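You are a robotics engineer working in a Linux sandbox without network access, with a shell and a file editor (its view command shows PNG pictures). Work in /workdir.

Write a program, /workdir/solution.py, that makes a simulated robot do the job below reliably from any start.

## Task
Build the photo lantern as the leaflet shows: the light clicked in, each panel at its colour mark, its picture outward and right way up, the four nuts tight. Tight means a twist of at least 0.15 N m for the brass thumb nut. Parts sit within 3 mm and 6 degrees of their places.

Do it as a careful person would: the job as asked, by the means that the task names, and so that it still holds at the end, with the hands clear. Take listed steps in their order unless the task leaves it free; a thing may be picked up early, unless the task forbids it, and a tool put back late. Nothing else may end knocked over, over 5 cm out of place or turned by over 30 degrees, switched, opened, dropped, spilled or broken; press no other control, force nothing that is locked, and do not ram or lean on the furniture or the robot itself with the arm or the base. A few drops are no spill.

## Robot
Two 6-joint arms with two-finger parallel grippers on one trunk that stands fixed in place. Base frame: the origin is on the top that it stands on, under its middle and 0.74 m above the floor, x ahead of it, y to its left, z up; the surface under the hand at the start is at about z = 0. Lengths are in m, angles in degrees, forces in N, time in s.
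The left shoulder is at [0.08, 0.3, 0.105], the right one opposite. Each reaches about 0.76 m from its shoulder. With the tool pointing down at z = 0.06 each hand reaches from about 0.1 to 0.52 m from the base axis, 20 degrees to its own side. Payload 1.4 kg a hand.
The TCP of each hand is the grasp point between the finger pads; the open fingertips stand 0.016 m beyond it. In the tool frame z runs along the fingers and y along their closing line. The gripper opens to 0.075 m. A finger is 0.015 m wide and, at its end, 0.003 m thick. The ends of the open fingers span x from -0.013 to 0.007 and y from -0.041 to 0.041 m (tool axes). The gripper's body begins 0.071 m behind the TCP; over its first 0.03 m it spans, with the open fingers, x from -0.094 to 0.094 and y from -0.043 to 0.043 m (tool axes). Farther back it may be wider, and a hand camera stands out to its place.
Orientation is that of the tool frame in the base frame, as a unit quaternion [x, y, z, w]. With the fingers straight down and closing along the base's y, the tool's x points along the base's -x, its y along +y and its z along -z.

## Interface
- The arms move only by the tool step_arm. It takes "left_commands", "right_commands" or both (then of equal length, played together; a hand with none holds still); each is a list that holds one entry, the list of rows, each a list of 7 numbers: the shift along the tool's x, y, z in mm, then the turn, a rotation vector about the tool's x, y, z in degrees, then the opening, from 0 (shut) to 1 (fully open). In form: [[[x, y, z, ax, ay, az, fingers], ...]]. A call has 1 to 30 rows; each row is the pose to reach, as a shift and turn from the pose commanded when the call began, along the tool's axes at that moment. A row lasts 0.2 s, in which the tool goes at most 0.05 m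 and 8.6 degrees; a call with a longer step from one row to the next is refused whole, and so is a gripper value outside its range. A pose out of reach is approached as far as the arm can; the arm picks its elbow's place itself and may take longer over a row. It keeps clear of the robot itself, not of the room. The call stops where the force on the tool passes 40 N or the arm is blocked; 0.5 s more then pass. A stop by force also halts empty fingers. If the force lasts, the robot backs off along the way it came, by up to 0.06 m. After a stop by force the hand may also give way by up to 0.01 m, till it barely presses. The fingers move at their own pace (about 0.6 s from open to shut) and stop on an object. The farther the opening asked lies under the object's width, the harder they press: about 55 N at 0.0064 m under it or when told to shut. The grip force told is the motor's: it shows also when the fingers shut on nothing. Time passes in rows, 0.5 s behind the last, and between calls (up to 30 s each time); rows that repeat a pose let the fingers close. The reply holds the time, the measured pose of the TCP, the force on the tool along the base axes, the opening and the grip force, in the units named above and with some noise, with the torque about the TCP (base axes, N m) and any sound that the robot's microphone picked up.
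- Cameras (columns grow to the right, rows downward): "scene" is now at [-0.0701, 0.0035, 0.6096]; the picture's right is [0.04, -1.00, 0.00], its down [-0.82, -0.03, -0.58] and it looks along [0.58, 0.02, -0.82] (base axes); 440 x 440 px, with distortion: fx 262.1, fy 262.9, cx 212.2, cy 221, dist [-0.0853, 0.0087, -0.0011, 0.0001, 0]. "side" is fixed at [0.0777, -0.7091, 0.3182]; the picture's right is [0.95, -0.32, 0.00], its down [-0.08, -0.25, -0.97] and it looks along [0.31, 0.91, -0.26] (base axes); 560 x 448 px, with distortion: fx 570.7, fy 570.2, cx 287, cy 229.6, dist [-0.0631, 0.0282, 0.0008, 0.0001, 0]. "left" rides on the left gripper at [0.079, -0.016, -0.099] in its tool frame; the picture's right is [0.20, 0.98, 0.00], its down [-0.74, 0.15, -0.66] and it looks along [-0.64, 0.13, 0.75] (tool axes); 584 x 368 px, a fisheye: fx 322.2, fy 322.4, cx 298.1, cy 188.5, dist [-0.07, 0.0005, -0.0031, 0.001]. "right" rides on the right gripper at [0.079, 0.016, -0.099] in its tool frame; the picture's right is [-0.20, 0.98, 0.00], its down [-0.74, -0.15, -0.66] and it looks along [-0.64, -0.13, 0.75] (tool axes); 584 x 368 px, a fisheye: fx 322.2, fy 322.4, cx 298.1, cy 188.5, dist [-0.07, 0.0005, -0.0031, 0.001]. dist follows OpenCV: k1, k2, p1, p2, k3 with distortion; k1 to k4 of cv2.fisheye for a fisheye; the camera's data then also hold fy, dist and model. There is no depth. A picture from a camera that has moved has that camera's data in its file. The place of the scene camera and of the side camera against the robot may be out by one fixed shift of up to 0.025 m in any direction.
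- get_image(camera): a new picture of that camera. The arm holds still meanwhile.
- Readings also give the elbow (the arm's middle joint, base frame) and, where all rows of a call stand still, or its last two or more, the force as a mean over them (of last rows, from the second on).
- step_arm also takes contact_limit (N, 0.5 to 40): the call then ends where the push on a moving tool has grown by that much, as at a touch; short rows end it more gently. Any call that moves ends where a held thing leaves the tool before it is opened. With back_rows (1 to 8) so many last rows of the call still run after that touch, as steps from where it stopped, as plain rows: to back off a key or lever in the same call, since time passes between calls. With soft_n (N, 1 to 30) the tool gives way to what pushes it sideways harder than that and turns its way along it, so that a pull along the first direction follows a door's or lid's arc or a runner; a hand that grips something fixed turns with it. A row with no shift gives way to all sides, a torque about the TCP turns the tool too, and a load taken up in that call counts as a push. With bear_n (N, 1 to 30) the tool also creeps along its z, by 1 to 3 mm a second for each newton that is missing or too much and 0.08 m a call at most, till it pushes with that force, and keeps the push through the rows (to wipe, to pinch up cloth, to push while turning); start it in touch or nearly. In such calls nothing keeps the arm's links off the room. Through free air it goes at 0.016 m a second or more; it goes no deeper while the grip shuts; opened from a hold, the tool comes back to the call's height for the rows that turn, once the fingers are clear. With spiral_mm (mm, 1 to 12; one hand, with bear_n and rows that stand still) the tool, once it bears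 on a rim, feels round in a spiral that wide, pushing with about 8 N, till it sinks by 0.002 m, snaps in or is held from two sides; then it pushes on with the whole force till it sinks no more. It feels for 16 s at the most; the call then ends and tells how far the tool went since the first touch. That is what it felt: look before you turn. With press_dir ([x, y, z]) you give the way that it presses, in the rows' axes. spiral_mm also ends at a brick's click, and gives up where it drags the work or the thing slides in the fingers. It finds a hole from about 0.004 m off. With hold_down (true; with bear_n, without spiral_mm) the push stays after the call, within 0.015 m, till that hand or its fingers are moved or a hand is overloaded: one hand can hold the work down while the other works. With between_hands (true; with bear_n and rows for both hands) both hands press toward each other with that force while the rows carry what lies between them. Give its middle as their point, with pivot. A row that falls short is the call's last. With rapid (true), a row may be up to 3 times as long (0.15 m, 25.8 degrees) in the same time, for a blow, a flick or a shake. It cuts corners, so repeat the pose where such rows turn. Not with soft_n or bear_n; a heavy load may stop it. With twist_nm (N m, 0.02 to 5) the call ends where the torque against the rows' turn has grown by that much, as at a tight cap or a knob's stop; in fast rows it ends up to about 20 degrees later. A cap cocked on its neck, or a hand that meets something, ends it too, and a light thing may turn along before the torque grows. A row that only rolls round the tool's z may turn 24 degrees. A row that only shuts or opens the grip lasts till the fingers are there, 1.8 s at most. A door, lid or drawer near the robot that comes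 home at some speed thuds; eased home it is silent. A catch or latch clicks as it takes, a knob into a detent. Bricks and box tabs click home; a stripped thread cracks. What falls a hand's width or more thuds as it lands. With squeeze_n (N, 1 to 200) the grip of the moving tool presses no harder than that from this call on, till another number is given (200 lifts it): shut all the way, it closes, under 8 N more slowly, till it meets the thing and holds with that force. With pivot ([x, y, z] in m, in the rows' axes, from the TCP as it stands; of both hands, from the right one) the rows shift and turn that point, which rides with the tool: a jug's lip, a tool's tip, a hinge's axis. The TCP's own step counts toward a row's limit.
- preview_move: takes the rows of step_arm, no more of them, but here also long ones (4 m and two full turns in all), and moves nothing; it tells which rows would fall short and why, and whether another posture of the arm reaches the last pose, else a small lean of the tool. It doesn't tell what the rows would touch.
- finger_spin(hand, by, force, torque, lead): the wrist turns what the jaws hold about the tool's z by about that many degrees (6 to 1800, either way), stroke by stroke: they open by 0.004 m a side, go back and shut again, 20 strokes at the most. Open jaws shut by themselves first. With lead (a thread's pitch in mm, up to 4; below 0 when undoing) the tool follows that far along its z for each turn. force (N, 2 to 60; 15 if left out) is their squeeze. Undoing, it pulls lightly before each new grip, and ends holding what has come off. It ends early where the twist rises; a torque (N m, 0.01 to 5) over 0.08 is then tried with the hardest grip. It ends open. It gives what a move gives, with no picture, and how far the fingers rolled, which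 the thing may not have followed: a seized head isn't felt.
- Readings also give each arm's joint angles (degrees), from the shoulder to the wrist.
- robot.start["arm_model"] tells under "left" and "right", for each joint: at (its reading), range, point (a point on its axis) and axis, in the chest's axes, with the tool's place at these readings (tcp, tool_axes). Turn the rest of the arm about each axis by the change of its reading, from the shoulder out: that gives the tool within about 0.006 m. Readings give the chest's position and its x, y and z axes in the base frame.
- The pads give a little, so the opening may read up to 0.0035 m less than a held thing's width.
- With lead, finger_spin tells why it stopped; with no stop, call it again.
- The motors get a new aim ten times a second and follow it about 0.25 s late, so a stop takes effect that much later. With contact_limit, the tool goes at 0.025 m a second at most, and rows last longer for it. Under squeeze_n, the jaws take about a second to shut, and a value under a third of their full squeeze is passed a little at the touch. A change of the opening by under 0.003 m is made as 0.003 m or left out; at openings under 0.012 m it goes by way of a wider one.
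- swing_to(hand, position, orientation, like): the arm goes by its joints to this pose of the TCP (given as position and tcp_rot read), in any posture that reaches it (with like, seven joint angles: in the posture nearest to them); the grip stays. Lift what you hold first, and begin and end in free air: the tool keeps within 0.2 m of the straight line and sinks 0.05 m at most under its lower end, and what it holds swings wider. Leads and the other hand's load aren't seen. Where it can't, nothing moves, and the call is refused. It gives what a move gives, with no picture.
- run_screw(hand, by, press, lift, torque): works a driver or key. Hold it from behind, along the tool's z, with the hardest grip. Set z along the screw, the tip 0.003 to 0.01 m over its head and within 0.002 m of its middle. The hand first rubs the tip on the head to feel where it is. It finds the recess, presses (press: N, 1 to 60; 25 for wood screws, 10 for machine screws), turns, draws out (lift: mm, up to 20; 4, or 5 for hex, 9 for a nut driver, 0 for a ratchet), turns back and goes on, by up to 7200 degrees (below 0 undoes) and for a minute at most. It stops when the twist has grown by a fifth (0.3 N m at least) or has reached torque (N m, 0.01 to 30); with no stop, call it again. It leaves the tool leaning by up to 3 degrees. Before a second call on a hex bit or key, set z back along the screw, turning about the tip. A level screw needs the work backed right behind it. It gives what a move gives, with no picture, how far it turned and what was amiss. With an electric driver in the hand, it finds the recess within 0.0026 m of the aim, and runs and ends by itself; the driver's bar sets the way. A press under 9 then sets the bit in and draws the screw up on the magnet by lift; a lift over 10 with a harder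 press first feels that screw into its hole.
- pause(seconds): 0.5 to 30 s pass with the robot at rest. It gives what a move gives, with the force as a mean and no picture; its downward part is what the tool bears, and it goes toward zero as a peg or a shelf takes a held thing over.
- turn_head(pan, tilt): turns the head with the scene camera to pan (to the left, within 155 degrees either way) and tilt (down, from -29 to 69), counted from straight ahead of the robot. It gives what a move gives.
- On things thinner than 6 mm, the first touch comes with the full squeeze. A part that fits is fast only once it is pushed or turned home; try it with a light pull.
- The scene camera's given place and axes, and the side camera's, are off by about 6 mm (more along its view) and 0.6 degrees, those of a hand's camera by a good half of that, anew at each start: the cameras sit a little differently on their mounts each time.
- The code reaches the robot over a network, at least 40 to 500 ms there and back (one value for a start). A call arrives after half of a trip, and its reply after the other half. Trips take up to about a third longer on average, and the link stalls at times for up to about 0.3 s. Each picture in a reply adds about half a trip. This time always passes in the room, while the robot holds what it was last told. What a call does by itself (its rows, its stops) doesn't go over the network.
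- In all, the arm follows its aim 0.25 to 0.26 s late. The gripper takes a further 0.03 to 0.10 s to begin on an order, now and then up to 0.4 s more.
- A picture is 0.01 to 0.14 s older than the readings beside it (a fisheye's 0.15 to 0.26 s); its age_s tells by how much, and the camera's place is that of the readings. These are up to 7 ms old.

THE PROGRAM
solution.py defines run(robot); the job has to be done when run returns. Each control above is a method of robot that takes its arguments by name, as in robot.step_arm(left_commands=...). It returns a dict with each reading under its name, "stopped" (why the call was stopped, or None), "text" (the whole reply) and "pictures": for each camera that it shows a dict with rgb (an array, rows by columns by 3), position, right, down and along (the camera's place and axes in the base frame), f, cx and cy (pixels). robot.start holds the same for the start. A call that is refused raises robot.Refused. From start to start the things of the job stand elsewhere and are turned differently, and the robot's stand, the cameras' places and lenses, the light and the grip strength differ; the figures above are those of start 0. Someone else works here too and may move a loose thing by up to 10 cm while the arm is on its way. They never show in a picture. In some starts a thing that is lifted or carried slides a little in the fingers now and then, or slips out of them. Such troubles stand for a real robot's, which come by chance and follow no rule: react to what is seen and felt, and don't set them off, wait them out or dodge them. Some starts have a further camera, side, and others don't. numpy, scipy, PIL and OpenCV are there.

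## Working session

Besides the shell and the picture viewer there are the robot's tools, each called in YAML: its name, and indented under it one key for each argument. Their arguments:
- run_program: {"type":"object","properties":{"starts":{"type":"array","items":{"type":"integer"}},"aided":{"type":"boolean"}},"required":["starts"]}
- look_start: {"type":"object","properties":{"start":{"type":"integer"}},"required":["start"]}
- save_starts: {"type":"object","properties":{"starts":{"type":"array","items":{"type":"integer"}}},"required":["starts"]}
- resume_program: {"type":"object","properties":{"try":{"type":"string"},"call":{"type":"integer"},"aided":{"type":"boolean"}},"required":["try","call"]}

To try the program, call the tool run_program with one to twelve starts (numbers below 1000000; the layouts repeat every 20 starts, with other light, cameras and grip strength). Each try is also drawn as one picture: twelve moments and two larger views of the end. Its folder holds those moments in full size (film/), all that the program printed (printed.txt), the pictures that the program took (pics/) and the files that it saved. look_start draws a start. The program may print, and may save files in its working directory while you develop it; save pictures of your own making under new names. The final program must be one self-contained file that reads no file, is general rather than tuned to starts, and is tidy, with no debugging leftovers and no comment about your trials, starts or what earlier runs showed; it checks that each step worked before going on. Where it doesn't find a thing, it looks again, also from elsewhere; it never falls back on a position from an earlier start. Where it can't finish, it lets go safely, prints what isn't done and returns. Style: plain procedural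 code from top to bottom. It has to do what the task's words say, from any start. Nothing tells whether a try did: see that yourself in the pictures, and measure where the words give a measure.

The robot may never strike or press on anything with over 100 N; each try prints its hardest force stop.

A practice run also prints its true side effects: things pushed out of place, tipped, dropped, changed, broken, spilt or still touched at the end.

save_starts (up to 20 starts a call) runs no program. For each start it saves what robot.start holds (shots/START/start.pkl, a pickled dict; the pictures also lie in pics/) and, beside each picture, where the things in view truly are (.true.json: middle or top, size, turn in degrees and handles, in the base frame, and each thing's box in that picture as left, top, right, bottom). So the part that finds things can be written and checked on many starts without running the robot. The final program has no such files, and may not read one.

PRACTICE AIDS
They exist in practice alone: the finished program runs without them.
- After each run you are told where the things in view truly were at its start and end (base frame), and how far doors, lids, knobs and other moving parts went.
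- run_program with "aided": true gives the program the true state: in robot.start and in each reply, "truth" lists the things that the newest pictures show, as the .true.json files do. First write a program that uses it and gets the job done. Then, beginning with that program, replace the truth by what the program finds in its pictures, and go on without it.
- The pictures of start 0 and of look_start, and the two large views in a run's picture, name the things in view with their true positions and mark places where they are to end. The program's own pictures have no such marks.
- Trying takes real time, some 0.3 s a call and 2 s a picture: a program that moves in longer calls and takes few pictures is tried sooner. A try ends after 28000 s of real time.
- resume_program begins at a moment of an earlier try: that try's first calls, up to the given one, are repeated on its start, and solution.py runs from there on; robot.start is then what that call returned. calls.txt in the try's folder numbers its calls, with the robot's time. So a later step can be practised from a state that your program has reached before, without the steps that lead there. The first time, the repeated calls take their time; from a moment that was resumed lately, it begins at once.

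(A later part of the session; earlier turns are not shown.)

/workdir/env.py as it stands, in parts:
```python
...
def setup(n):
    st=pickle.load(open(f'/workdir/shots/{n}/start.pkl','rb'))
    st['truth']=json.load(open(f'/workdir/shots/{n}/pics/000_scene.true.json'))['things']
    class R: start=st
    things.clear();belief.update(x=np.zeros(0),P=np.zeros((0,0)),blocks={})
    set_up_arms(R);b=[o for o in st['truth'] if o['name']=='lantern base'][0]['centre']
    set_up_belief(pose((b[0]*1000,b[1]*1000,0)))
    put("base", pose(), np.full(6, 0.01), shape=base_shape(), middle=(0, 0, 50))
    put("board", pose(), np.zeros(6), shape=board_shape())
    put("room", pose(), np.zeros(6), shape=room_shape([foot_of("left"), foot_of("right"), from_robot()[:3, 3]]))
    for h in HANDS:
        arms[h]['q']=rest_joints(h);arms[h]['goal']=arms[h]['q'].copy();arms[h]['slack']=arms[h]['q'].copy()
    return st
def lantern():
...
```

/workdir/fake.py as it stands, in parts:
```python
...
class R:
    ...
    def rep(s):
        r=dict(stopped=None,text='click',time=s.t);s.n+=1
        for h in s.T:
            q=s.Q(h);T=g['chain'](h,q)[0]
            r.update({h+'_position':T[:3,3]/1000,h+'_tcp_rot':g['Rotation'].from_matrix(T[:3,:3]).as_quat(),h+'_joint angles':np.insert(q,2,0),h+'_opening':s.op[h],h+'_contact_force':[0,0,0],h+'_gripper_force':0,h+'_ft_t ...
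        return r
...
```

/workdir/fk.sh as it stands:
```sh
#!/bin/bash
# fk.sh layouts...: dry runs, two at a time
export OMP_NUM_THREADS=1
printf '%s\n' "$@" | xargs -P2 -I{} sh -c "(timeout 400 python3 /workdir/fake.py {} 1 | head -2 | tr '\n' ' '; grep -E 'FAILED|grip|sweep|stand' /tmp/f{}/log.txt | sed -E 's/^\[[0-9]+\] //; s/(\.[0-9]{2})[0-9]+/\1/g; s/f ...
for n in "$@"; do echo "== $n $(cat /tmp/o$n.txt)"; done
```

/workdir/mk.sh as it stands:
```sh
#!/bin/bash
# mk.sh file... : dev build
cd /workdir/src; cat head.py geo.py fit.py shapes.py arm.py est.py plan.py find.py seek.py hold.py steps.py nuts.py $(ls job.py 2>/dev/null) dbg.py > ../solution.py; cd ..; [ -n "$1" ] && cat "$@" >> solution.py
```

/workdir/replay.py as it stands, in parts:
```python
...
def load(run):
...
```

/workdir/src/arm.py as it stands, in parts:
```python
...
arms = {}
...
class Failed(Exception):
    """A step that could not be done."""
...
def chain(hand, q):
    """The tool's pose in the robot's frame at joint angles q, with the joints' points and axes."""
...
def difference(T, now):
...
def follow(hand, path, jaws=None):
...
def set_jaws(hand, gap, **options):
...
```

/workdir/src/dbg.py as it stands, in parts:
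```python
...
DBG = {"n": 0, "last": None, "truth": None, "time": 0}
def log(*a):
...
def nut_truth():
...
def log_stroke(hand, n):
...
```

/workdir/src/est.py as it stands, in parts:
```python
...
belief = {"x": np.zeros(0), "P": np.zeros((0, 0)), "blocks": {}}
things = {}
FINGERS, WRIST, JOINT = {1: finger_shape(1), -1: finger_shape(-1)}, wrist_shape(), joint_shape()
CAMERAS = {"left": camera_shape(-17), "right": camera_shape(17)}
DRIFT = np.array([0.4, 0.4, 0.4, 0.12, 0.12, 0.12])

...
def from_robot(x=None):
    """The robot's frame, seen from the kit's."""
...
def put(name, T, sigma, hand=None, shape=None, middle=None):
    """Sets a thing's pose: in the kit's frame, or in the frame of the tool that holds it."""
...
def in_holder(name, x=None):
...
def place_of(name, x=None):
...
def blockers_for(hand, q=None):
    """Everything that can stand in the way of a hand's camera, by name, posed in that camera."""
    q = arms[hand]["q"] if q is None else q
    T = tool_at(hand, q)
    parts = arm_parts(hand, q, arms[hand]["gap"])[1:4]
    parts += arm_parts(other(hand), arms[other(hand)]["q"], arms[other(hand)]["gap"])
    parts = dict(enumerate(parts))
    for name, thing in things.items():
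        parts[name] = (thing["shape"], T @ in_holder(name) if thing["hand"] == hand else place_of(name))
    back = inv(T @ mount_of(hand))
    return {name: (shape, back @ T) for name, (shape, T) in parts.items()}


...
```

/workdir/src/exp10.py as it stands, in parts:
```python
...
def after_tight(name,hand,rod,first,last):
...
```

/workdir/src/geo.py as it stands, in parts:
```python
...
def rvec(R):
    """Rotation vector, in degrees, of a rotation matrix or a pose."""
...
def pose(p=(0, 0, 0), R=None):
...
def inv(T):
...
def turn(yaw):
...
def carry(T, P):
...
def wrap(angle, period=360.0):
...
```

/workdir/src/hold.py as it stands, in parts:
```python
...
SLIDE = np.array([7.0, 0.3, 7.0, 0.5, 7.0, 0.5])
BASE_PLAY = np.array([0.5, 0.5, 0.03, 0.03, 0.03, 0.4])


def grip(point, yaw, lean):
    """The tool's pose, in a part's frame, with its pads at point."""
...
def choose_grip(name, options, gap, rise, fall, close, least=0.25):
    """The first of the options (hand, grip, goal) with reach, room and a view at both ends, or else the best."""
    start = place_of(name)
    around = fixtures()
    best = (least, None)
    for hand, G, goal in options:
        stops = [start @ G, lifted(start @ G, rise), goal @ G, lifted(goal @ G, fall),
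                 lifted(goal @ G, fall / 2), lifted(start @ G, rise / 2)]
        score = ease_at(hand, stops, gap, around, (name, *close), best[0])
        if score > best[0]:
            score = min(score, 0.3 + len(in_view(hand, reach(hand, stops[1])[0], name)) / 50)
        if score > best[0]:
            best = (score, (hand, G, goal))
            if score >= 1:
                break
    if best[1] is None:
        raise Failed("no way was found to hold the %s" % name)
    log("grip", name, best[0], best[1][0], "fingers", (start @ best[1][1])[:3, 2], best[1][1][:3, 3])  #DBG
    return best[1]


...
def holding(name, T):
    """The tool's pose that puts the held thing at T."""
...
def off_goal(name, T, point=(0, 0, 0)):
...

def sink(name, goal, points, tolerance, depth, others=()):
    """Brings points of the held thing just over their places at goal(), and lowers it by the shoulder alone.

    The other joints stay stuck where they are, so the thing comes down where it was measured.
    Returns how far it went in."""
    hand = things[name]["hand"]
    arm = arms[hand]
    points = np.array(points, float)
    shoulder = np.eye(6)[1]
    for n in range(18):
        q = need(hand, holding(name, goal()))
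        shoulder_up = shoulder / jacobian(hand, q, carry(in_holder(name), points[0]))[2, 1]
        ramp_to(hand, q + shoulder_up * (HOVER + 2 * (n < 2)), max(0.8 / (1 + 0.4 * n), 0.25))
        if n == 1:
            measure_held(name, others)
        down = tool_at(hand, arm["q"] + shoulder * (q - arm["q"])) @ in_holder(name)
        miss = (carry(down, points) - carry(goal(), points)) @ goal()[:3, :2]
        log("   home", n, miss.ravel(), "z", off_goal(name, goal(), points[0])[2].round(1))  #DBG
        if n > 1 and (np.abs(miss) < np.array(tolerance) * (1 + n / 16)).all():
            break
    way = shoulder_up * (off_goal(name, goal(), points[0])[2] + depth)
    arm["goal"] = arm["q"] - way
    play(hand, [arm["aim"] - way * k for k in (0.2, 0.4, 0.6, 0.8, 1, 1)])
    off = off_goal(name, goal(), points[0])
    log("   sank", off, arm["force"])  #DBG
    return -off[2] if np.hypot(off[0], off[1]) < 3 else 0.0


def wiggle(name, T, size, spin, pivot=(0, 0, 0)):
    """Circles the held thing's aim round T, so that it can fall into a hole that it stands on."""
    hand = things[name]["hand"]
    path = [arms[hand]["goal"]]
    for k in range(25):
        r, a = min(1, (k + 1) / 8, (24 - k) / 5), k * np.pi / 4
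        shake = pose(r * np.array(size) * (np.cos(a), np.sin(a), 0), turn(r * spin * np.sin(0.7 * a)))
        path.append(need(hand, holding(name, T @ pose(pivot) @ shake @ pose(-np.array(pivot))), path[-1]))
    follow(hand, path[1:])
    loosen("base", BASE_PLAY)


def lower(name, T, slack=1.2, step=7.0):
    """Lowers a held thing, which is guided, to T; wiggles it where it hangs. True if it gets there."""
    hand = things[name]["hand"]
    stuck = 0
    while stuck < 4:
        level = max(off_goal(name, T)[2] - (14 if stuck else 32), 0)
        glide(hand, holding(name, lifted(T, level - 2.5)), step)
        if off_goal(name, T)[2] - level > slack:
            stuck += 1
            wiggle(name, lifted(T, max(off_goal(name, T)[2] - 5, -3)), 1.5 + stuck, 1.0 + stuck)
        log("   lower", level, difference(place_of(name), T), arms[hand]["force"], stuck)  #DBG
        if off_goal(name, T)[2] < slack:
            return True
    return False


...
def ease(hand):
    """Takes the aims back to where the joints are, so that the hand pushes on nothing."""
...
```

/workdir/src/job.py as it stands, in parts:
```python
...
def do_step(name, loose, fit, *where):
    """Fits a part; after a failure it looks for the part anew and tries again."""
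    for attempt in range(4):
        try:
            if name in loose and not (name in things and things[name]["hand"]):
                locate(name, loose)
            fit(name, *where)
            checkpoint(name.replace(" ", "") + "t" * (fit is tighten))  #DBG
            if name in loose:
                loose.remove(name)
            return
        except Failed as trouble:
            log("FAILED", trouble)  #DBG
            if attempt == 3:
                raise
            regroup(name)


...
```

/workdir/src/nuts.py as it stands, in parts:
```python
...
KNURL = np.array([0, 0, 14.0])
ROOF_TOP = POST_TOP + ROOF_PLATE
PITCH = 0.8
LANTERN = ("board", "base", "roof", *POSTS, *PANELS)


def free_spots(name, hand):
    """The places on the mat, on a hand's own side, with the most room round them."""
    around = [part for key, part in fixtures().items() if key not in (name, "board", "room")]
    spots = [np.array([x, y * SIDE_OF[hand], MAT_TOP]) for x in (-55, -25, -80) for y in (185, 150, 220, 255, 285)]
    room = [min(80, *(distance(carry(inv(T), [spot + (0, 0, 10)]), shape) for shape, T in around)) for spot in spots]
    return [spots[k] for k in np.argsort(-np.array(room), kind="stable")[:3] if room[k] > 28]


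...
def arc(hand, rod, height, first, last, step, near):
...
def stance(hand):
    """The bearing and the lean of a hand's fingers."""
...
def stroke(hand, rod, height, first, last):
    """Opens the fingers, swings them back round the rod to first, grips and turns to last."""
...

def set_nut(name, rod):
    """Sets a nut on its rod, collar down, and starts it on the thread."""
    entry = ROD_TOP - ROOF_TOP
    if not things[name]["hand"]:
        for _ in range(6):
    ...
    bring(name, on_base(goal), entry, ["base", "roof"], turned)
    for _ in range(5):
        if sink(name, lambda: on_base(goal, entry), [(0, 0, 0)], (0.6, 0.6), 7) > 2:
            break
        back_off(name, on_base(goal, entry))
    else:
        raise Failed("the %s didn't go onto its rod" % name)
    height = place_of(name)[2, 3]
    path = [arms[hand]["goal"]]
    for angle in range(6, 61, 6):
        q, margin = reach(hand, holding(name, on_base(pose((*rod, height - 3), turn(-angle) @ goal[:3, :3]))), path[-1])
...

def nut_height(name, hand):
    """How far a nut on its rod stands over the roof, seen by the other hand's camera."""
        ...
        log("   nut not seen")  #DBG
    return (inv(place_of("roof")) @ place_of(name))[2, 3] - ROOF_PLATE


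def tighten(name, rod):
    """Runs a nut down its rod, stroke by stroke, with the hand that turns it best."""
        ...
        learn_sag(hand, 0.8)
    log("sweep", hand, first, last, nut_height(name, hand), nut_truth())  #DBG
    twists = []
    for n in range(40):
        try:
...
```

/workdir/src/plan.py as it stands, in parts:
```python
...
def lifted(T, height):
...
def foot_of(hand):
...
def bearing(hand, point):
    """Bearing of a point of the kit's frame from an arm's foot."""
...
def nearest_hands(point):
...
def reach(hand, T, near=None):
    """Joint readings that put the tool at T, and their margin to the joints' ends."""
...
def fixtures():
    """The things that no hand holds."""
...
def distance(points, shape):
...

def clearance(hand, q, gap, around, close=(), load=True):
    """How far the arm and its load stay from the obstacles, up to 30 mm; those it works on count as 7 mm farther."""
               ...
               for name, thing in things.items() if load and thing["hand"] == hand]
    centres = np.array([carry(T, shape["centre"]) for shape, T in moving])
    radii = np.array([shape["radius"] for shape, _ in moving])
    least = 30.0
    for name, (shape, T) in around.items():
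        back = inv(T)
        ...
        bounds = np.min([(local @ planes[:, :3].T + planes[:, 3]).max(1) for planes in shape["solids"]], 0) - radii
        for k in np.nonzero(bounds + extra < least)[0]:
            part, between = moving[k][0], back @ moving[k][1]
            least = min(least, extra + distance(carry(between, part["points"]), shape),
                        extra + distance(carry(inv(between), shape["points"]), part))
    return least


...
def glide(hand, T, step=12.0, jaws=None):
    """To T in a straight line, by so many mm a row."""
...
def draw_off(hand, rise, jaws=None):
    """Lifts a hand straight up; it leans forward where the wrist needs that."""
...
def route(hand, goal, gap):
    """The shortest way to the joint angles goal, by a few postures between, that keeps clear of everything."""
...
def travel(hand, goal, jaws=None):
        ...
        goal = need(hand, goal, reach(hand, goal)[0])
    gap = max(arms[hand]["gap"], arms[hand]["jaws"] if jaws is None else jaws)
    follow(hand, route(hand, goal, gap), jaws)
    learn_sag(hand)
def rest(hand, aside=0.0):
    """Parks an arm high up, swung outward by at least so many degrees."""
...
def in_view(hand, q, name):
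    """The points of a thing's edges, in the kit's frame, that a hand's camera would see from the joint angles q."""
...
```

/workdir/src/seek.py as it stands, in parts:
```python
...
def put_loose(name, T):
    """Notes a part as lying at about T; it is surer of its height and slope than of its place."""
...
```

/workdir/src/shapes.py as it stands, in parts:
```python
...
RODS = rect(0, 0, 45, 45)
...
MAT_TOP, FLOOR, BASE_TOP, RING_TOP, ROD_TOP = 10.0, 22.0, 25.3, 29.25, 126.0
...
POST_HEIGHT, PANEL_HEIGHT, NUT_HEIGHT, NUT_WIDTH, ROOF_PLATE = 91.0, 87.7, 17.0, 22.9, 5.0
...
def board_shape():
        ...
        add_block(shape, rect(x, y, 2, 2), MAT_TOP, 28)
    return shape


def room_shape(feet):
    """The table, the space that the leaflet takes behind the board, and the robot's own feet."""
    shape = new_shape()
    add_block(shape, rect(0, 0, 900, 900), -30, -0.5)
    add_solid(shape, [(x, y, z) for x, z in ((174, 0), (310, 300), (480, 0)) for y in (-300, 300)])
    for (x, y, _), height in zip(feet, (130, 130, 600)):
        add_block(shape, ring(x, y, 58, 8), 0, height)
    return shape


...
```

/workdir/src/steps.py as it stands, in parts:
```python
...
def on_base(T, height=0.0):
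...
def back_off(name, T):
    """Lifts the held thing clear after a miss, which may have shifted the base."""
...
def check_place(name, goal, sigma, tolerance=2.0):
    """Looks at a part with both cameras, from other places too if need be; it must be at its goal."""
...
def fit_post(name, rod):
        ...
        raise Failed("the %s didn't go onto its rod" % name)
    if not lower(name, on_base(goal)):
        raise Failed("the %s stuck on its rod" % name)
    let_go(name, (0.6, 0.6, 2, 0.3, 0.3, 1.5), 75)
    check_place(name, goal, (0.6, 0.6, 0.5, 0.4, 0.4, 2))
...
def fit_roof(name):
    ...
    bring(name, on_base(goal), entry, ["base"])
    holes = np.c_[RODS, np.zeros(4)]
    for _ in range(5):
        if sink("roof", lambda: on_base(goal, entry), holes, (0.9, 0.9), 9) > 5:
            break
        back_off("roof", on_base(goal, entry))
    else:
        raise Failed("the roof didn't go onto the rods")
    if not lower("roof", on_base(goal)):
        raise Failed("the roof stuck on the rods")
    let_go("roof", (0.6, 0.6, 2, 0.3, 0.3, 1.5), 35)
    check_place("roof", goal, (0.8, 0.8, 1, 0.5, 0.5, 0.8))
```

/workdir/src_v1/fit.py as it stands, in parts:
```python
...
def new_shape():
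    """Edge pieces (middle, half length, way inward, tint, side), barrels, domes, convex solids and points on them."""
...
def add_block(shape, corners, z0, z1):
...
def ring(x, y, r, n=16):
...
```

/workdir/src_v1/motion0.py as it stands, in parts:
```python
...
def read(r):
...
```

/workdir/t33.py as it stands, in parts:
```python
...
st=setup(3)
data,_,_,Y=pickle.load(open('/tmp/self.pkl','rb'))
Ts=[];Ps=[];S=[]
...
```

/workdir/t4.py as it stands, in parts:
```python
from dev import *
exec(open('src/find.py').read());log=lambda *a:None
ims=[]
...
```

View /workdir/view/a.png

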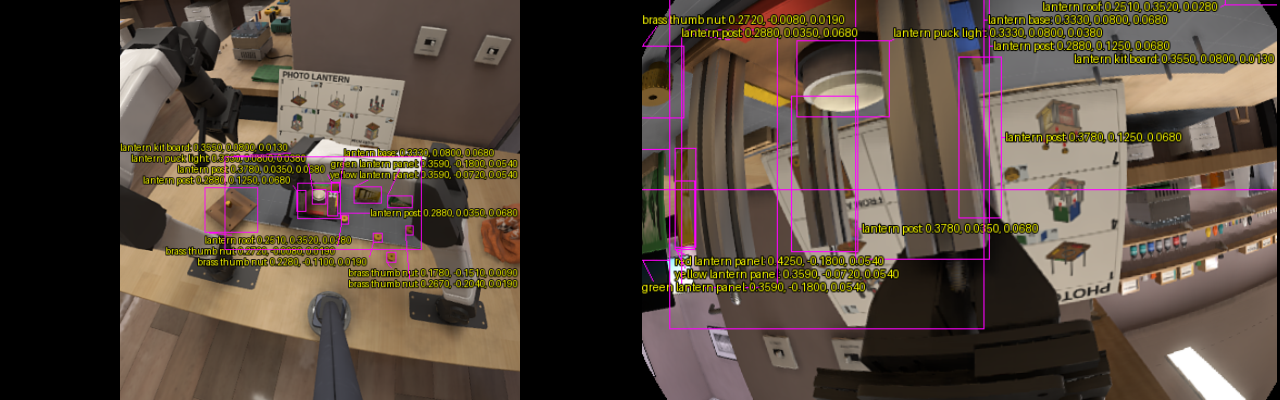

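```bash
cd /workdir; cp -r src src_v2; python3 - <<'E'
import re
def sub(f,a,b,n=1):
    s=open(f).read(); assert s.count(a)>=1,(f,a); open(f,'w').write(s.replace(a,b) if n==0 else s.replace(a,b,n))
# wiggle
sub('src/hold.py','shake = pose(r * np.array(size) * (np.cos(a), np.sin(a), 0),','shake = pose(r * np.multiply(size, (np.cos(a), np.sin(a), 0)),')
sub('src/hold.py','''    off = off_goal(name, goal(), points[0])
    log("   sank", off, arm["force"])  #DBG
    return -off[2] if np.hypot(off[0], off[1]) < 3 else 0.0
''','''    return depth_in(name, goal(), points[0])
''')
sub('src/hold.py','''def sink(name''','''def depth_in(name, T, point=(0, 0, 0)):
    """How far a point of the held thing is down in the opening at T; 0 if it is beside it."""
    off = off_goal(name, T, point)
    log("   depth", off, arms[things[name]["hand"]]["force"])  #DBG
    return -off[2] if np.hypot(off[0], off[1]) < 4 else 0.0


def sink(name''')
sub('src/hold.py','''def lower(name, T, slack=1.2, step=7.0):
    """Lowers a held thing, which is guided, to T; wiggles it where it hangs. True if it gets there."""
    hand = things[name]["hand"]
    stuck = 0
    while stuck < 4:
        level = max(off_goal(name, T)[2] - (14 if stuck else 32), 0)
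        glide(hand, holding(name, lifted(T, level - 2.5)), step)
        if off_goal(name, T)[2] - level > slack:
            stuck += 1
            wiggle(name, lifted(T, max(off_goal(name, T)[2] - 5, -3)), 1.5 + stuck, 1.0 + stuck)
        log("   lower", level, difference(place_of(name), T), arms[hand]["force"], stuck)  #DBG
        if off_goal(name, T)[2] < slack:
            return True
    return False
''','''def enter(name, goal, points, tolerance, depth, enough, others=()):
    """Sinks the held thing into the opening at goal(), feeling round for it after a miss."""
    for attempt in range(5):
        if sink(name, goal, points, tolerance, depth, others) > enough:
            return
        wiggle(name, lifted(goal(), -depth), 2.5 + attempt / 2, 1.5)
        if depth_in(name, goal(), points[0]) > enough:
            return
        glide(things[name]["hand"], holding(name, lifted(goal(), 9)))
    raise Failed("the %s didn't go in" % name)


def lower(name, T):
    """Lowers a held thing, which is guided, to T; wiggles it where it hangs."""
    hand = things[name]["hand"]
    stuck = 0
    while off_goal(name, T)[2] > 1.2 + 2.5 * stuck:
        if stuck == 4:
            raise Failed("the %s stuck on its way down" % name)
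        level = max(off_goal(name, T)[2] - (18 if stuck else 32), 0)
        glide(hand, holding(name, lifted(T, level - 2.5)), 7)
        if off_goal(name, T)[2] - level > (3 if level else 1.2):
            stuck += 1
            wiggle(name, lifted(T, max(off_goal(name, T)[2] - 6, -3)), 1 + stuck / 2, 1.0 + stuck)
        log("   lower", level, difference(place_of(name), T), arms[hand]["force"], stuck)  #DBG
''')
sub('src/steps.py','''    for _ in range(5):
        if sink("light", lambda: on_base(goal, RING_TOP - BASE_TOP), [(0, 0, 0)], (0.5, 0.5), 5) > 0.9:
            break
        back_off("light", on_base(goal, RING_TOP - BASE_TOP))
''','''    enter(name, lambda: on_base(goal, RING_TOP - BASE_TOP), [(0, 0, 0)], (0.5, 0.5), 5, 0.9)
''')
sub('src/steps.py','''    for _ in range(5):
        if sink(name, lambda: on_base(goal, entry), [(0, 0, 0)], (0.7, 0.7), 8) > 4:
            break
        back_off(name, on_base(goal, entry))
    else:
        raise Failed("the %s didn't go onto its rod" % name)
    if not lower(name, on_base(goal)):
        raise Failed("the %s stuck on its rod" % name)
''','''    enter(name, lambda: on_base(goal, entry), [(0, 0, 0)], (0.7, 0.7), 8, 3.5)
    lower(name, on_base(goal))
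''')
sub('src/steps.py','''    if not lower(name, on_base(goal)):
        raise Failed("the %s panel stuck in its slots" % colour)
''','''    lower(name, on_base(goal))
''')
sub('src/steps.py','''    holes = np.c_[RODS, np.zeros(4)]
    for _ in range(5):
        if sink("roof", lambda: on_base(goal, entry), holes, (0.9, 0.9), 9) > 5:
            break
        back_off("roof", on_base(goal, entry))
    else:
        raise Failed("the roof didn't go onto the rods")
    if not lower("roof", on_base(goal)):
        raise Failed("the roof stuck on the rods")
''','''    enter(name, lambda: on_base(goal, entry), np.c_[RODS, np.zeros(4)], (0.9, 0.9), 9, 5)
    lower(name, on_base(goal))
''')
sub('src/nuts.py','''    for _ in range(5):
        if sink(name, lambda: on_base(goal, entry), [(0, 0, 0)], (0.6, 0.6), 7) > 2:
            break
        back_off(name, on_base(goal, entry))
    else:
        raise Failed("the %s didn't go onto its rod" % name)
''','''    enter(name, lambda: on_base(goal, entry), [(0, 0, 0)], (0.6, 0.6), 7, 2)
''')
s=open('src/nuts.py').read()
i=s.index('    twists = []')
s=s[:i]+'''    drop = PITCH * (first - last)[0] / 360
    twists = []
    for _ in range(6):
        for _ in range(int(max(nut_height(name, hand), 0) / drop + 1.3)):
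            stroke(hand, rod, max(place_of(name)[2, 3] - 1.5, ROOF_TOP), first, last)
            twists.append(arms[hand]["torque"][2])
            things[name]["pose"] = lifted(things[name]["pose"], -min(drop, place_of(name)[2, 3] - ROOF_TOP))
        log("   twists", np.array(twists), nut_truth())  #DBG
        if nut_height(name, hand) < 0.7 and firm_stroke(hand, rod, first, last, np.median(twists[:8]) + TIGHT):
            break
    else:
        raise Failed("the %s didn't get tight" % name)
    ease(hand)
    set_jaws(hand, NUT_WIDTH + 12)
    draw_off(hand, 24)
    check_place(name, pose((*rod, ROOF_TOP)), (0.5, 0.5, 1, 0.5, 0.5, 0.1), 1.8)
    after_tight(name)  #DBG


'''
s=s.replace('''def set_nut(''','''def firm_stroke(hand, rod, first, last, twist):
    """Turns a nut in short steps with the hardest grip; True once it resists with this twist."""
    set_jaws(hand, NUT_WIDTH + 10)
    follow(hand, arc(hand, rod, ROOF_TOP, first + wrap(stance(hand) - first), first, 7, arms[hand]["goal"]))
    set_jaws(hand, 0)
    for q in arc(hand, rod, ROOF_TOP, first, last, 5, arms[hand]["goal"]):
        follow(hand, [q])
        log_stroke(hand, "f")  #DBG
        if arms[hand]["torque"][2] > twist:
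            return True
    return False


def set_nut(''')
s=s.replace('PITCH = 0.8\n','PITCH = 0.8\n# The twist (N m) that a nut is given, well over the 0.15 that it needs.\nTIGHT = 0.32\n')
s=s.replace('''    log("sweep", hand, first, last, nut_height(name, hand), nut_truth())  #DBG''','''    log("sweep", hand, first, last, nut_truth())  #DBG''')
s=s.replace('''    return (inv(place_of("roof")) @ place_of(name))[2, 3] - ROOF_PLATE''','''    log("   height", (inv(place_of("roof")) @ place_of(name))[2, 3] - ROOF_PLATE)  #DBG
    return (inv(place_of("roof")) @ place_of(name))[2, 3] - ROOF_PLATE''')
s=s.replace('(name, "board", "room")]','(name, "board", "room", "robot")]')
open('src/nuts.py','w').write(s)
# robot's own feet
sub('src/shapes.py','''def room_shape(feet):
    """The table, the space that the leaflet takes behind the board, and the robot's own feet."""''','''def room_shape():
    """The table, and the space that the leaflet takes behind the board."""''')
sub('src/shapes.py','''    for (x, y, _), height in zip(feet, (130, 130, 600)):
        add_block(shape, ring(x, y, 58, 8), 0, height)
    return shape
''','''    return shape


def robot_shape():
    """In the robot's frame: the space round its feet and its mast that it keeps its hands out of."""
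    shape = new_shape()
    for y, radius, height in ((300, 92, 150), (-300, 92, 150), (0, 60, 600)):
        add_block(shape, ring(60 * abs(y) / 300, y, radius, 12), 0, height)
    return shape
''')
s=open('src/find.py').read()
l='''    put("room", pose(), np.zeros(6), shape=room_shape([foot_of("left"), foot_of("right"), from_robot()[:3, 3]]))\n'''
s=s.replace(l,'''    put("room", pose(), np.zeros(6), shape=room_shape())\n    put("robot", from_robot(), np.zeros(6), shape=robot_shape())\n''',1).replace(l,'''    put("robot", from_robot(), np.zeros(6))\n''')
open('src/find.py','w').write(s)
sub('env.py','''shape=room_shape([foot_of("left"), foot_of("right"), from_robot()[:3, 3]]))''','''shape=room_shape());put("robot", from_robot(), np.zeros(6), shape=robot_shape())''')
# other grip on a retry
sub('src/hold.py','''        if score > best[0]:
            score = min(score, 0.3 + len(in_view(hand, reach(hand, stops[1])[0], name)) / 50)
''','''        if score > best[0]:
            score = min(score, 0.3 + len(in_view(hand, reach(hand, stops[1])[0], name)) / 50)
            score *= 0.6 ** sum(hand == used and np.abs(difference(stops[0], T)).max() < 14 for used, T in tried)
''')
sub('src/hold.py','''    log("grip", name''','''    tried.append((best[1][0], start @ best[1][1]))
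    log("grip", name''')
sub('src/hold.py','''BASE_PLAY = np.array([0.5, 0.5, 0.03, 0.03, 0.03, 0.4])
''','''BASE_PLAY = np.array([0.5, 0.5, 0.03, 0.03, 0.03, 0.4])
# The hands and poses with which the part now in work was gripped; a new attempt prefers others.
tried = []
''')
sub('src/job.py','''    for attempt in range(4):
''','''    tried.clear()
    for attempt in range(4):
''')
E
grep -n '"room"' src/*.py | grep -v exp | cut -c1-170
```

```text
src/find.py:114:    put("room", pose(), np.zeros(6), shape=room_shape())
src/nuts.py:13:    around = [part for key, part in fixtures().items() if key not in (name, "board", "room", "robot")]
src/nuts.py:51:        hand, G, goal = choose_grip(name, options, 33, 30, 25, ("board", "room"), 0.65)
src/nuts.py:53:        hand, G, goal = choose_grip(name, tipping_grips(name, (0, 0, 12), 0), 33, 30, 25, ("board", "room"))
src/nuts.py:133:        hand, G, things[name]["goal"] = choose_grip(name, options, 33, 30, entry + CARRY, (*LANTERN, "room"))
src/seek.py:56:    known = [(thing["shape"], T @ place_of(name)) for name, thing in things.items() if name != "room"]
src/seek.py:65:        if shown.sum() > 3 and distance(point[None], things["room"]["shape"]) > 0:
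src/seek.py:188:            parts = {name: (shape, T @ place) for name, (shape, place) in fixtures().items() if name != "room"}
src/steps.py:116:            room = min(distance(carry(inv(place), edge), shape) + 20 * (key in ("board", "room"))
```

```bash
cd /workdir; export OMP_NUM_THREADS=1; cat > ed.py <<'E'
def sub(f,a,b,n=1):
    f='/workdir/'+f
    s=open(f).read(); assert s.count(a)>=1,(f,a); open(f,'w').write(s.replace(a,b) if n==0 else s.replace(a,b,n))
E
python3 - <<'E'
from ed import sub
sub('src/seek.py','if name != "room"]','if name not in BOUNDS]')
sub('src/seek.py','if name != "room"}','if name not in BOUNDS}')
sub('src/seek.py','''        if shown.sum() > 3 and distance(point[None], things["room"]["shape"]) > 0:''','''        if shown.sum() > 3 and room_at(point[None], "room") > 0 and room_at(point[None], "robot") > -30:''')
sub('src/nuts.py','(name, "board", "room", "robot")]','(name, "board", *BOUNDS)]')
sub('src/est.py','''    for name, thing in things.items():
        parts[name] = (thing["shape"], T @ in_holder(name) if thing["hand"] == hand else place_of(name))
''','''    for name, thing in things.items():
        if name not in BOUNDS:
            parts[name] = (thing["shape"], T @ in_holder(name) if thing["hand"] == hand else place_of(name))
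''')
sub('src/est.py','''things = {}
''','''things = {}
# These two are no things to see, only bounds to keep out of.
BOUNDS = ("room", "robot")
''')
sub('src/plan.py','''def clearance(''','''def room_at(points, name):
    """How far points of the kit's frame stay from a thing."""
    return distance(carry(inv(place_of(name)), points), things[name]["shape"])


def clearance(''')
sub('src/plan.py','''    least = 30.0
''','''    upper_arm = carry(from_robot(), np.linspace(*chain(hand, q)[1][1:3], 8))
    least = min(30, distance(carry(inv(moving[0][1]), upper_arm), CAMERAS[hand]) - 36)
''')
E
./mk.sh; cat > t34.py <<'E'
from env import *
st=setup(3)
data,_,_,Y=pickle.load(open('/tmp/self.pkl','rb'))
d=np.array([clearance(h,q,38,{'robot':fixtures()['robot']}) for h,q,_,_ in data])
print('hits with clearance',np.sort(d[(Y==1)&(d>-3)]).round());print('free but <0',((Y==0)&(d<0)).sum(),'<9',((Y==0)&(d<9)).sum(),(Y==0).sum())
# nut grips for all layouts
import time
for n in range(20):
    st=setup(n);lantern();r=[]
    for o in st['truth']:
        if 'nut' in o['name']:
            p=carry(from_robot(),np.array(o['centre'])*1000);put_loose('nut 0',pose((p[0],p[1],p[2]-9)));start=place_of('nut 0');rod=RODS[0];tried.clear()
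            options = [(hand, grip(KNURL, yaw, lean), pose((*rod, ROOF_TOP), turn(bearing(hand, rod) + end - yaw)))
                   for lean in (24, 30, 36, 42) for hand in nearest_hands(start[:3, 3]) for end in (25, 0)
                   for off in (0, 20, -20, 40, -40, 60, -60, 90, -90)
                   for yaw in [bearing(hand, start[:3, 3]) + off - rvec(start)[2]]]
            try:
                h,G,g=choose_grip('nut 0', options, 33, 30, 30, (*LANTERN, "room"));q=reach(h,start@G)[0]
                r.append('%s%.0f'%(h[0],clearance(h,q,33,{'robot':fixtures()['robot']})))
            except Failed:r.append('X')
    print(n,*r,end=' | ')
E
python3 t34.py
```

```text
hits with clearance [-3. -3. -2.  1.]
free but <0 402 <9 540 744
0 r30 r16 r12 r10 | 1 r30 r30 l5 r11 | 2 r30 l30 l26 l30 | 3 r12 r30 l12 r11 | 4 r19 r12 r17 r17 | 5 r15 r29 r18 r22 | 6 r20 r12 r10 r30 | 7 r30 r20 r24 r11 | 8 l30 l30 l26 l30 | 9 l30 l30 l30 l23 | 10 r30 r14 r29 r26 | 11 r19 r18 r23 r10 | 12 l21 l30 l30 l30 | 13 r30 r15 r28 r11 | 14 r30 r16 r16 r30 | 15 r17 r9 r30 r29 | 16 r24 r12 l9 r26 | 17 r9 r12 r11 r15 | 18 r30 r13 r11 r10 | 19 r30 r15 r23 r30 | 
```

```bash
cd /workdir; export OMP_NUM_THREADS=1; cat > src/exp12.py <<'E'
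def after_tight(name):
    if name=='nut 3' and not DBG.get('again'):
        DBG['again']=1; log('AGAIN',nut_truth()); rest('left'); tighten('nut 0',RODS[0])
E
sed -i "s/.5\*(getattr(s,'fast',0)%16==15)/.5*(s.n%9==0)/" fake.py; ./mk.sh src/exp12.py; ./fk.sh 1 2 3 9 12 6 | cut -c1-700
```

```text
== 1 time 1094 calls 619  light 1.0 left |post 1 1.0 left |post 2 1.0 left |post 0 1.0 left |post 3 1.0 left |panel 0 1.0 right |stand 1.0 [ 60. -125. 10. 0. 0. -174.09]|panel 2 1.0 right |stand 1.0 [ 60. -125. 10. 0. 0. 5.91]|panel 1 1.0 left |panel 3 1.0 right |roof 1.0 left |nut 0 1.0 right |sweep right 30. 119.44..-10.56|nut 1 0.56 left |sweep left 24. 25.42..-124.58|nut 2 1.0 right |sweep right 24. 139.6..-10.4|nut 3 1.0 right |sweep right 24. 133...-17.|sweep right 30. 119.44..-10.56|
== 2 time 1043 calls 610  light 1.0 left |post 1 1.0 left |post 2 1.0 left |post 0 1.0 left |post 3 1.0 left |panel 0 0.80 right |stand 1.0 [ -30. -125. 10. 0. 0. 136.38]|panel 2 1.0 right |stand 1.0 [ -30. -125. 10. 0. 0. -43.62]|panel 1 1.0 left |panel 3 1.0 right |roof 1.0 left |nut 0 1.0 left |sweep left 24. 46.17..-103.83|nut 1 1.0 right |sweep right 30. 111.49..-18.51|nut 2 1.0 right |sweep right 36. 126.78..-3.22|nut 3 1.0 right |sweep right 24. 130.76..-19.24|sweep right 42. 108.19..-1.81|
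== 3 time 1080 calls 619  light 1.0 left |post 1 1.0 left |post 2 1.0 left |post 0 1.0 left |post 3 1.0 left |panel 0 1.0 right |stand 1.0 [ 60. -125. 10. 0. 0. -174.1]|panel 2 1.0 right |stand 1.0 [ 60. -125. 10. 0. 0. 5.9]|panel 1 1.0 left |panel 3 1.0 right |roof 1.0 right |nut 0 1.0 right |sweep right 30. 119.44..-10.56|nut 1 0.39 left |sweep left 24. 25.38..-124.62|nut 2 1.0 right |sweep right 24. 139.61..-10.39|nut 3 1.0 right |sweep right 24. 133.01..-16.99|sweep right 30. 119.44..-10.56|
== 9 time 1051 calls 619  light 1.0 left |post 1 1.0 left |post 2 1.0 left |post 0 1.0 left |post 3 1.0 left |panel 0 0.80 right |stand 1.0 [ 60. -125. 10. 0. 0. -172.55]|panel 2 1.0 right |stand 1.0 [ -30. -125. 10. 0. 0. 16.38]|panel 1 1.0 left |panel 3 1.0 right |roof 1.0 left |nut 0 1.0 left |sweep left 24. 46.15..-103.85|nut 1 1.0 right |sweep right 30. 111.49..-18.51|nut 2 1.0 right |sweep right 36. 126.78..-3.22|nut 3 1.0 right |sweep right 24. 130.76..-19.24|sweep right 42. 108.19..-1.81|
== 12 time 1076 calls 619  light 1.0 left |post 1 1.0 left |post 2 1.0 left |post 0 1.0 left |post 3 1.0 left |panel 0 0.80 right |stand 1.0 [ -65. -125. 10. 0. 0. 140.8]|panel 2 1.0 right |stand 1.0 [ -30. -125. 10. 0. 0. 16.38]|panel 1 1.0 left |panel 3 1.0 right |roof 0.94 left |FAILED the left arm has no room at its goal|roof 0.92 left |nut 0 1.0 left |sweep left 24. 46.18..-103.82|nut 1 1.0 right |sweep right 30. 111.49..-18.51|nut 2 1.0 right |sweep right 36. 126.79..-3.21|nut 3 1.0 right |sweep right 24. 130.76..-19.24|sweep right 42. 108.19..-1.81|
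== 6 time 1058 calls 601  light 1.0 left |post 1 1.0 left |post 2 1.0 left |post 0 1.0 left |post 3 1.0 left |panel 0 1.0 right |panel 2 1.0 right |panel 1 1.0 left |panel 3 1.0 right |roof 1.0 left |nut 0 1.0 right |sweep right 30. 110.61..-19.39|nut 1 1.0 right |sweep right 24. 111.44..-38.56|nut 2 1.0 right |sweep right 24. 129.93..-20.07|nut 3 1.0 right |sweep right 24. 120.84..-29.16|sweep right 30. 110.61..-19.39|
```

```bash
cd /workdir; export OMP_NUM_THREADS=1; python3 - <<'E'
from ed import sub
sub('src/plan.py','''        for k in np.nonzero(bounds + extra < least)[0]:
            part, between = moving[k][0], back @ moving[k][1]
            least = min(least, extra + distance(carry(between, part["points"]), shape),
                        extra + distance(carry(inv(between), shape["points"]), part))
''','''        extra += 30 * ((name == "robot") & carried)
        for k in np.nonzero(bounds + extra < least)[0]:
            part, between = moving[k][0], back @ moving[k][1]
            least = min(least, extra[k] + distance(carry(between, part["points"]), shape),
                        extra[k] + distance(carry(inv(between), shape["points"]), part))
''')
sub('src/plan.py','''    centres = np.array([carry(T, shape["centre"]) for shape, T in moving])
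''','''    carried = np.arange(len(moving)) >= 8
    centres = np.array([carry(T, shape["centre"]) for shape, T in moving])
''')
sub('src/nuts.py','''for lean in (24, 30, 36, 42) for hand in nearest_hands(start[:3, 3]) for end in (25, 0)
                   for off in (0, 20, -20, 40, -40, 60, -60, 90, -90)''','''for lean in (24, 30, 18, 36, 42, 12) for hand in nearest_hands(start[:3, 3]) for end in (25, 0, 55)
                   for off in (0, 20, -20, 40, -40, 60, -60, 80, -80, 100, -100)''')
E
./mk.sh src/exp12.py; ./fk.sh 3 12 | cut -c1-700
```

```text
== 3 time 1081 calls 619  light 1.0 left |post 1 1.0 left |post 2 1.0 left |post 0 1.0 left |post 3 1.0 left |panel 0 1.0 right |stand 1.0 [ 60. -125. 10. 0. 0. -174.1]|panel 2 1.0 right |stand 1.0 [ 60. -125. 10. 0. 0. 5.9]|panel 1 1.0 left |panel 3 1.0 right |roof 1.0 right |nut 0 1.0 right |sweep right 30. 119.44..-10.56|nut 1 0.39 left |sweep left 24. 25.38..-124.62|nut 2 1.0 right |sweep right 24. 139.61..-10.39|nut 3 1.0 right |sweep right 24. 133.01..-16.99|sweep right 30. 119.44..-10.56|
== 12 time 1075 calls 619  light 1.0 left |post 1 1.0 left |post 2 1.0 left |post 0 1.0 left |post 3 1.0 left |panel 0 0.80 right |stand 1.0 [ -65. -125. 10. 0. 0. 140.8]|panel 2 1.0 right |stand 1.0 [ -30. -125. 10. 0. 0. 16.38]|panel 1 1.0 left |panel 3 1.0 right |roof 0.94 left |FAILED the left arm has no room at its goal|roof 0.92 left |nut 0 1.0 left |sweep left 24. 46.18..-103.82|nut 1 1.0 right |sweep right 30. 111.49..-18.51|nut 2 1.0 right |sweep right 36. 126.79..-3.21|nut 3 1.0 right |sweep right 24. 130.76..-19.24|sweep right 42. 108.19..-1.81|
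```

```bash
cd /workdir; export OMP_NUM_THREADS=1; grep -n -B8 -A3 "FAILED" /tmp/f12/log.txt | cut -c1-170; grep -B6 "grip nut 1" /tmp/f3/log.txt | cut -c1-170
```

```text
420-[309]    watch right ['roof'] [-126.76  105.7    28.    270.  ]
421-[309]    route right [0, 8, 6] 0
422-[310]    TEXT ['click']
423-[311]    TEXT ['click']
424-[312]    inspect roof [1.]
425-[312] grip roof 0.9488343145558973 left fingers [ 0.17 -0.26 -0.95] [ 3.09  2.88 35.51]
426-[312]    route right [0, 6] 0
427-[313]    TEXT ['click']
428:[313] FAILED the left arm has no room at its goal
429-[313]    route right [0, 6] 0
430-[314]    TEXT ['click']
431-[315]    scene 0.8486842105263158 [ 0. -0. -0.  0.  0. -0.]
 [-138.78  -94.29    0.      1.87]]
[404]    watch left ['nut 1'] [-171.52 -139.25   42.    180.  ]
[404]    route left [0, 9, 6] -6
[405]    TEXT ['click']
[406]    TEXT ['click']
[407]    inspect nut 1 [1. 1. 1. 1. 1. 1. 1. 1. 1. 1. 1. 1. 1. 1. 1. 1. 1. 1. 1. 1. 1. 1. 1. 1. 1. 1.]
[407] grip nut 1 0.39006225126579686 left fingers [-0.33 -0.58 -0.74] [ 3.18  5.68 18.24]
```

```bash
cd /workdir; export OMP_NUM_THREADS=1; python3 - <<'E'
from ed import sub
sub('src/plan.py','''    gap = max(arms[hand]["gap"], arms[hand]["jaws"] if jaws is None else jaws)
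    follow(hand, route(hand, goal, gap), jaws)''','''    follow(hand, route(hand, goal, arms[hand]["gap"] if jaws is None else jaws), jaws)''')
sub('src/shapes.py','(0, 60, 600)','(0, 48, 600)')
E
./mk.sh src/exp12.py; ./fk.sh 3 12 | cut -c1-100
```

```text
== 3 time 1080 calls 619  light 1.0 left |post 1 1.0 left |post 2 1.0 left |post 0 1.0 left |post 3 
== 12 time 1073 calls 619  light 1.0 left |post 1 1.0 left |post 2 1.0 left |post 0 1.0 left |post 3
```

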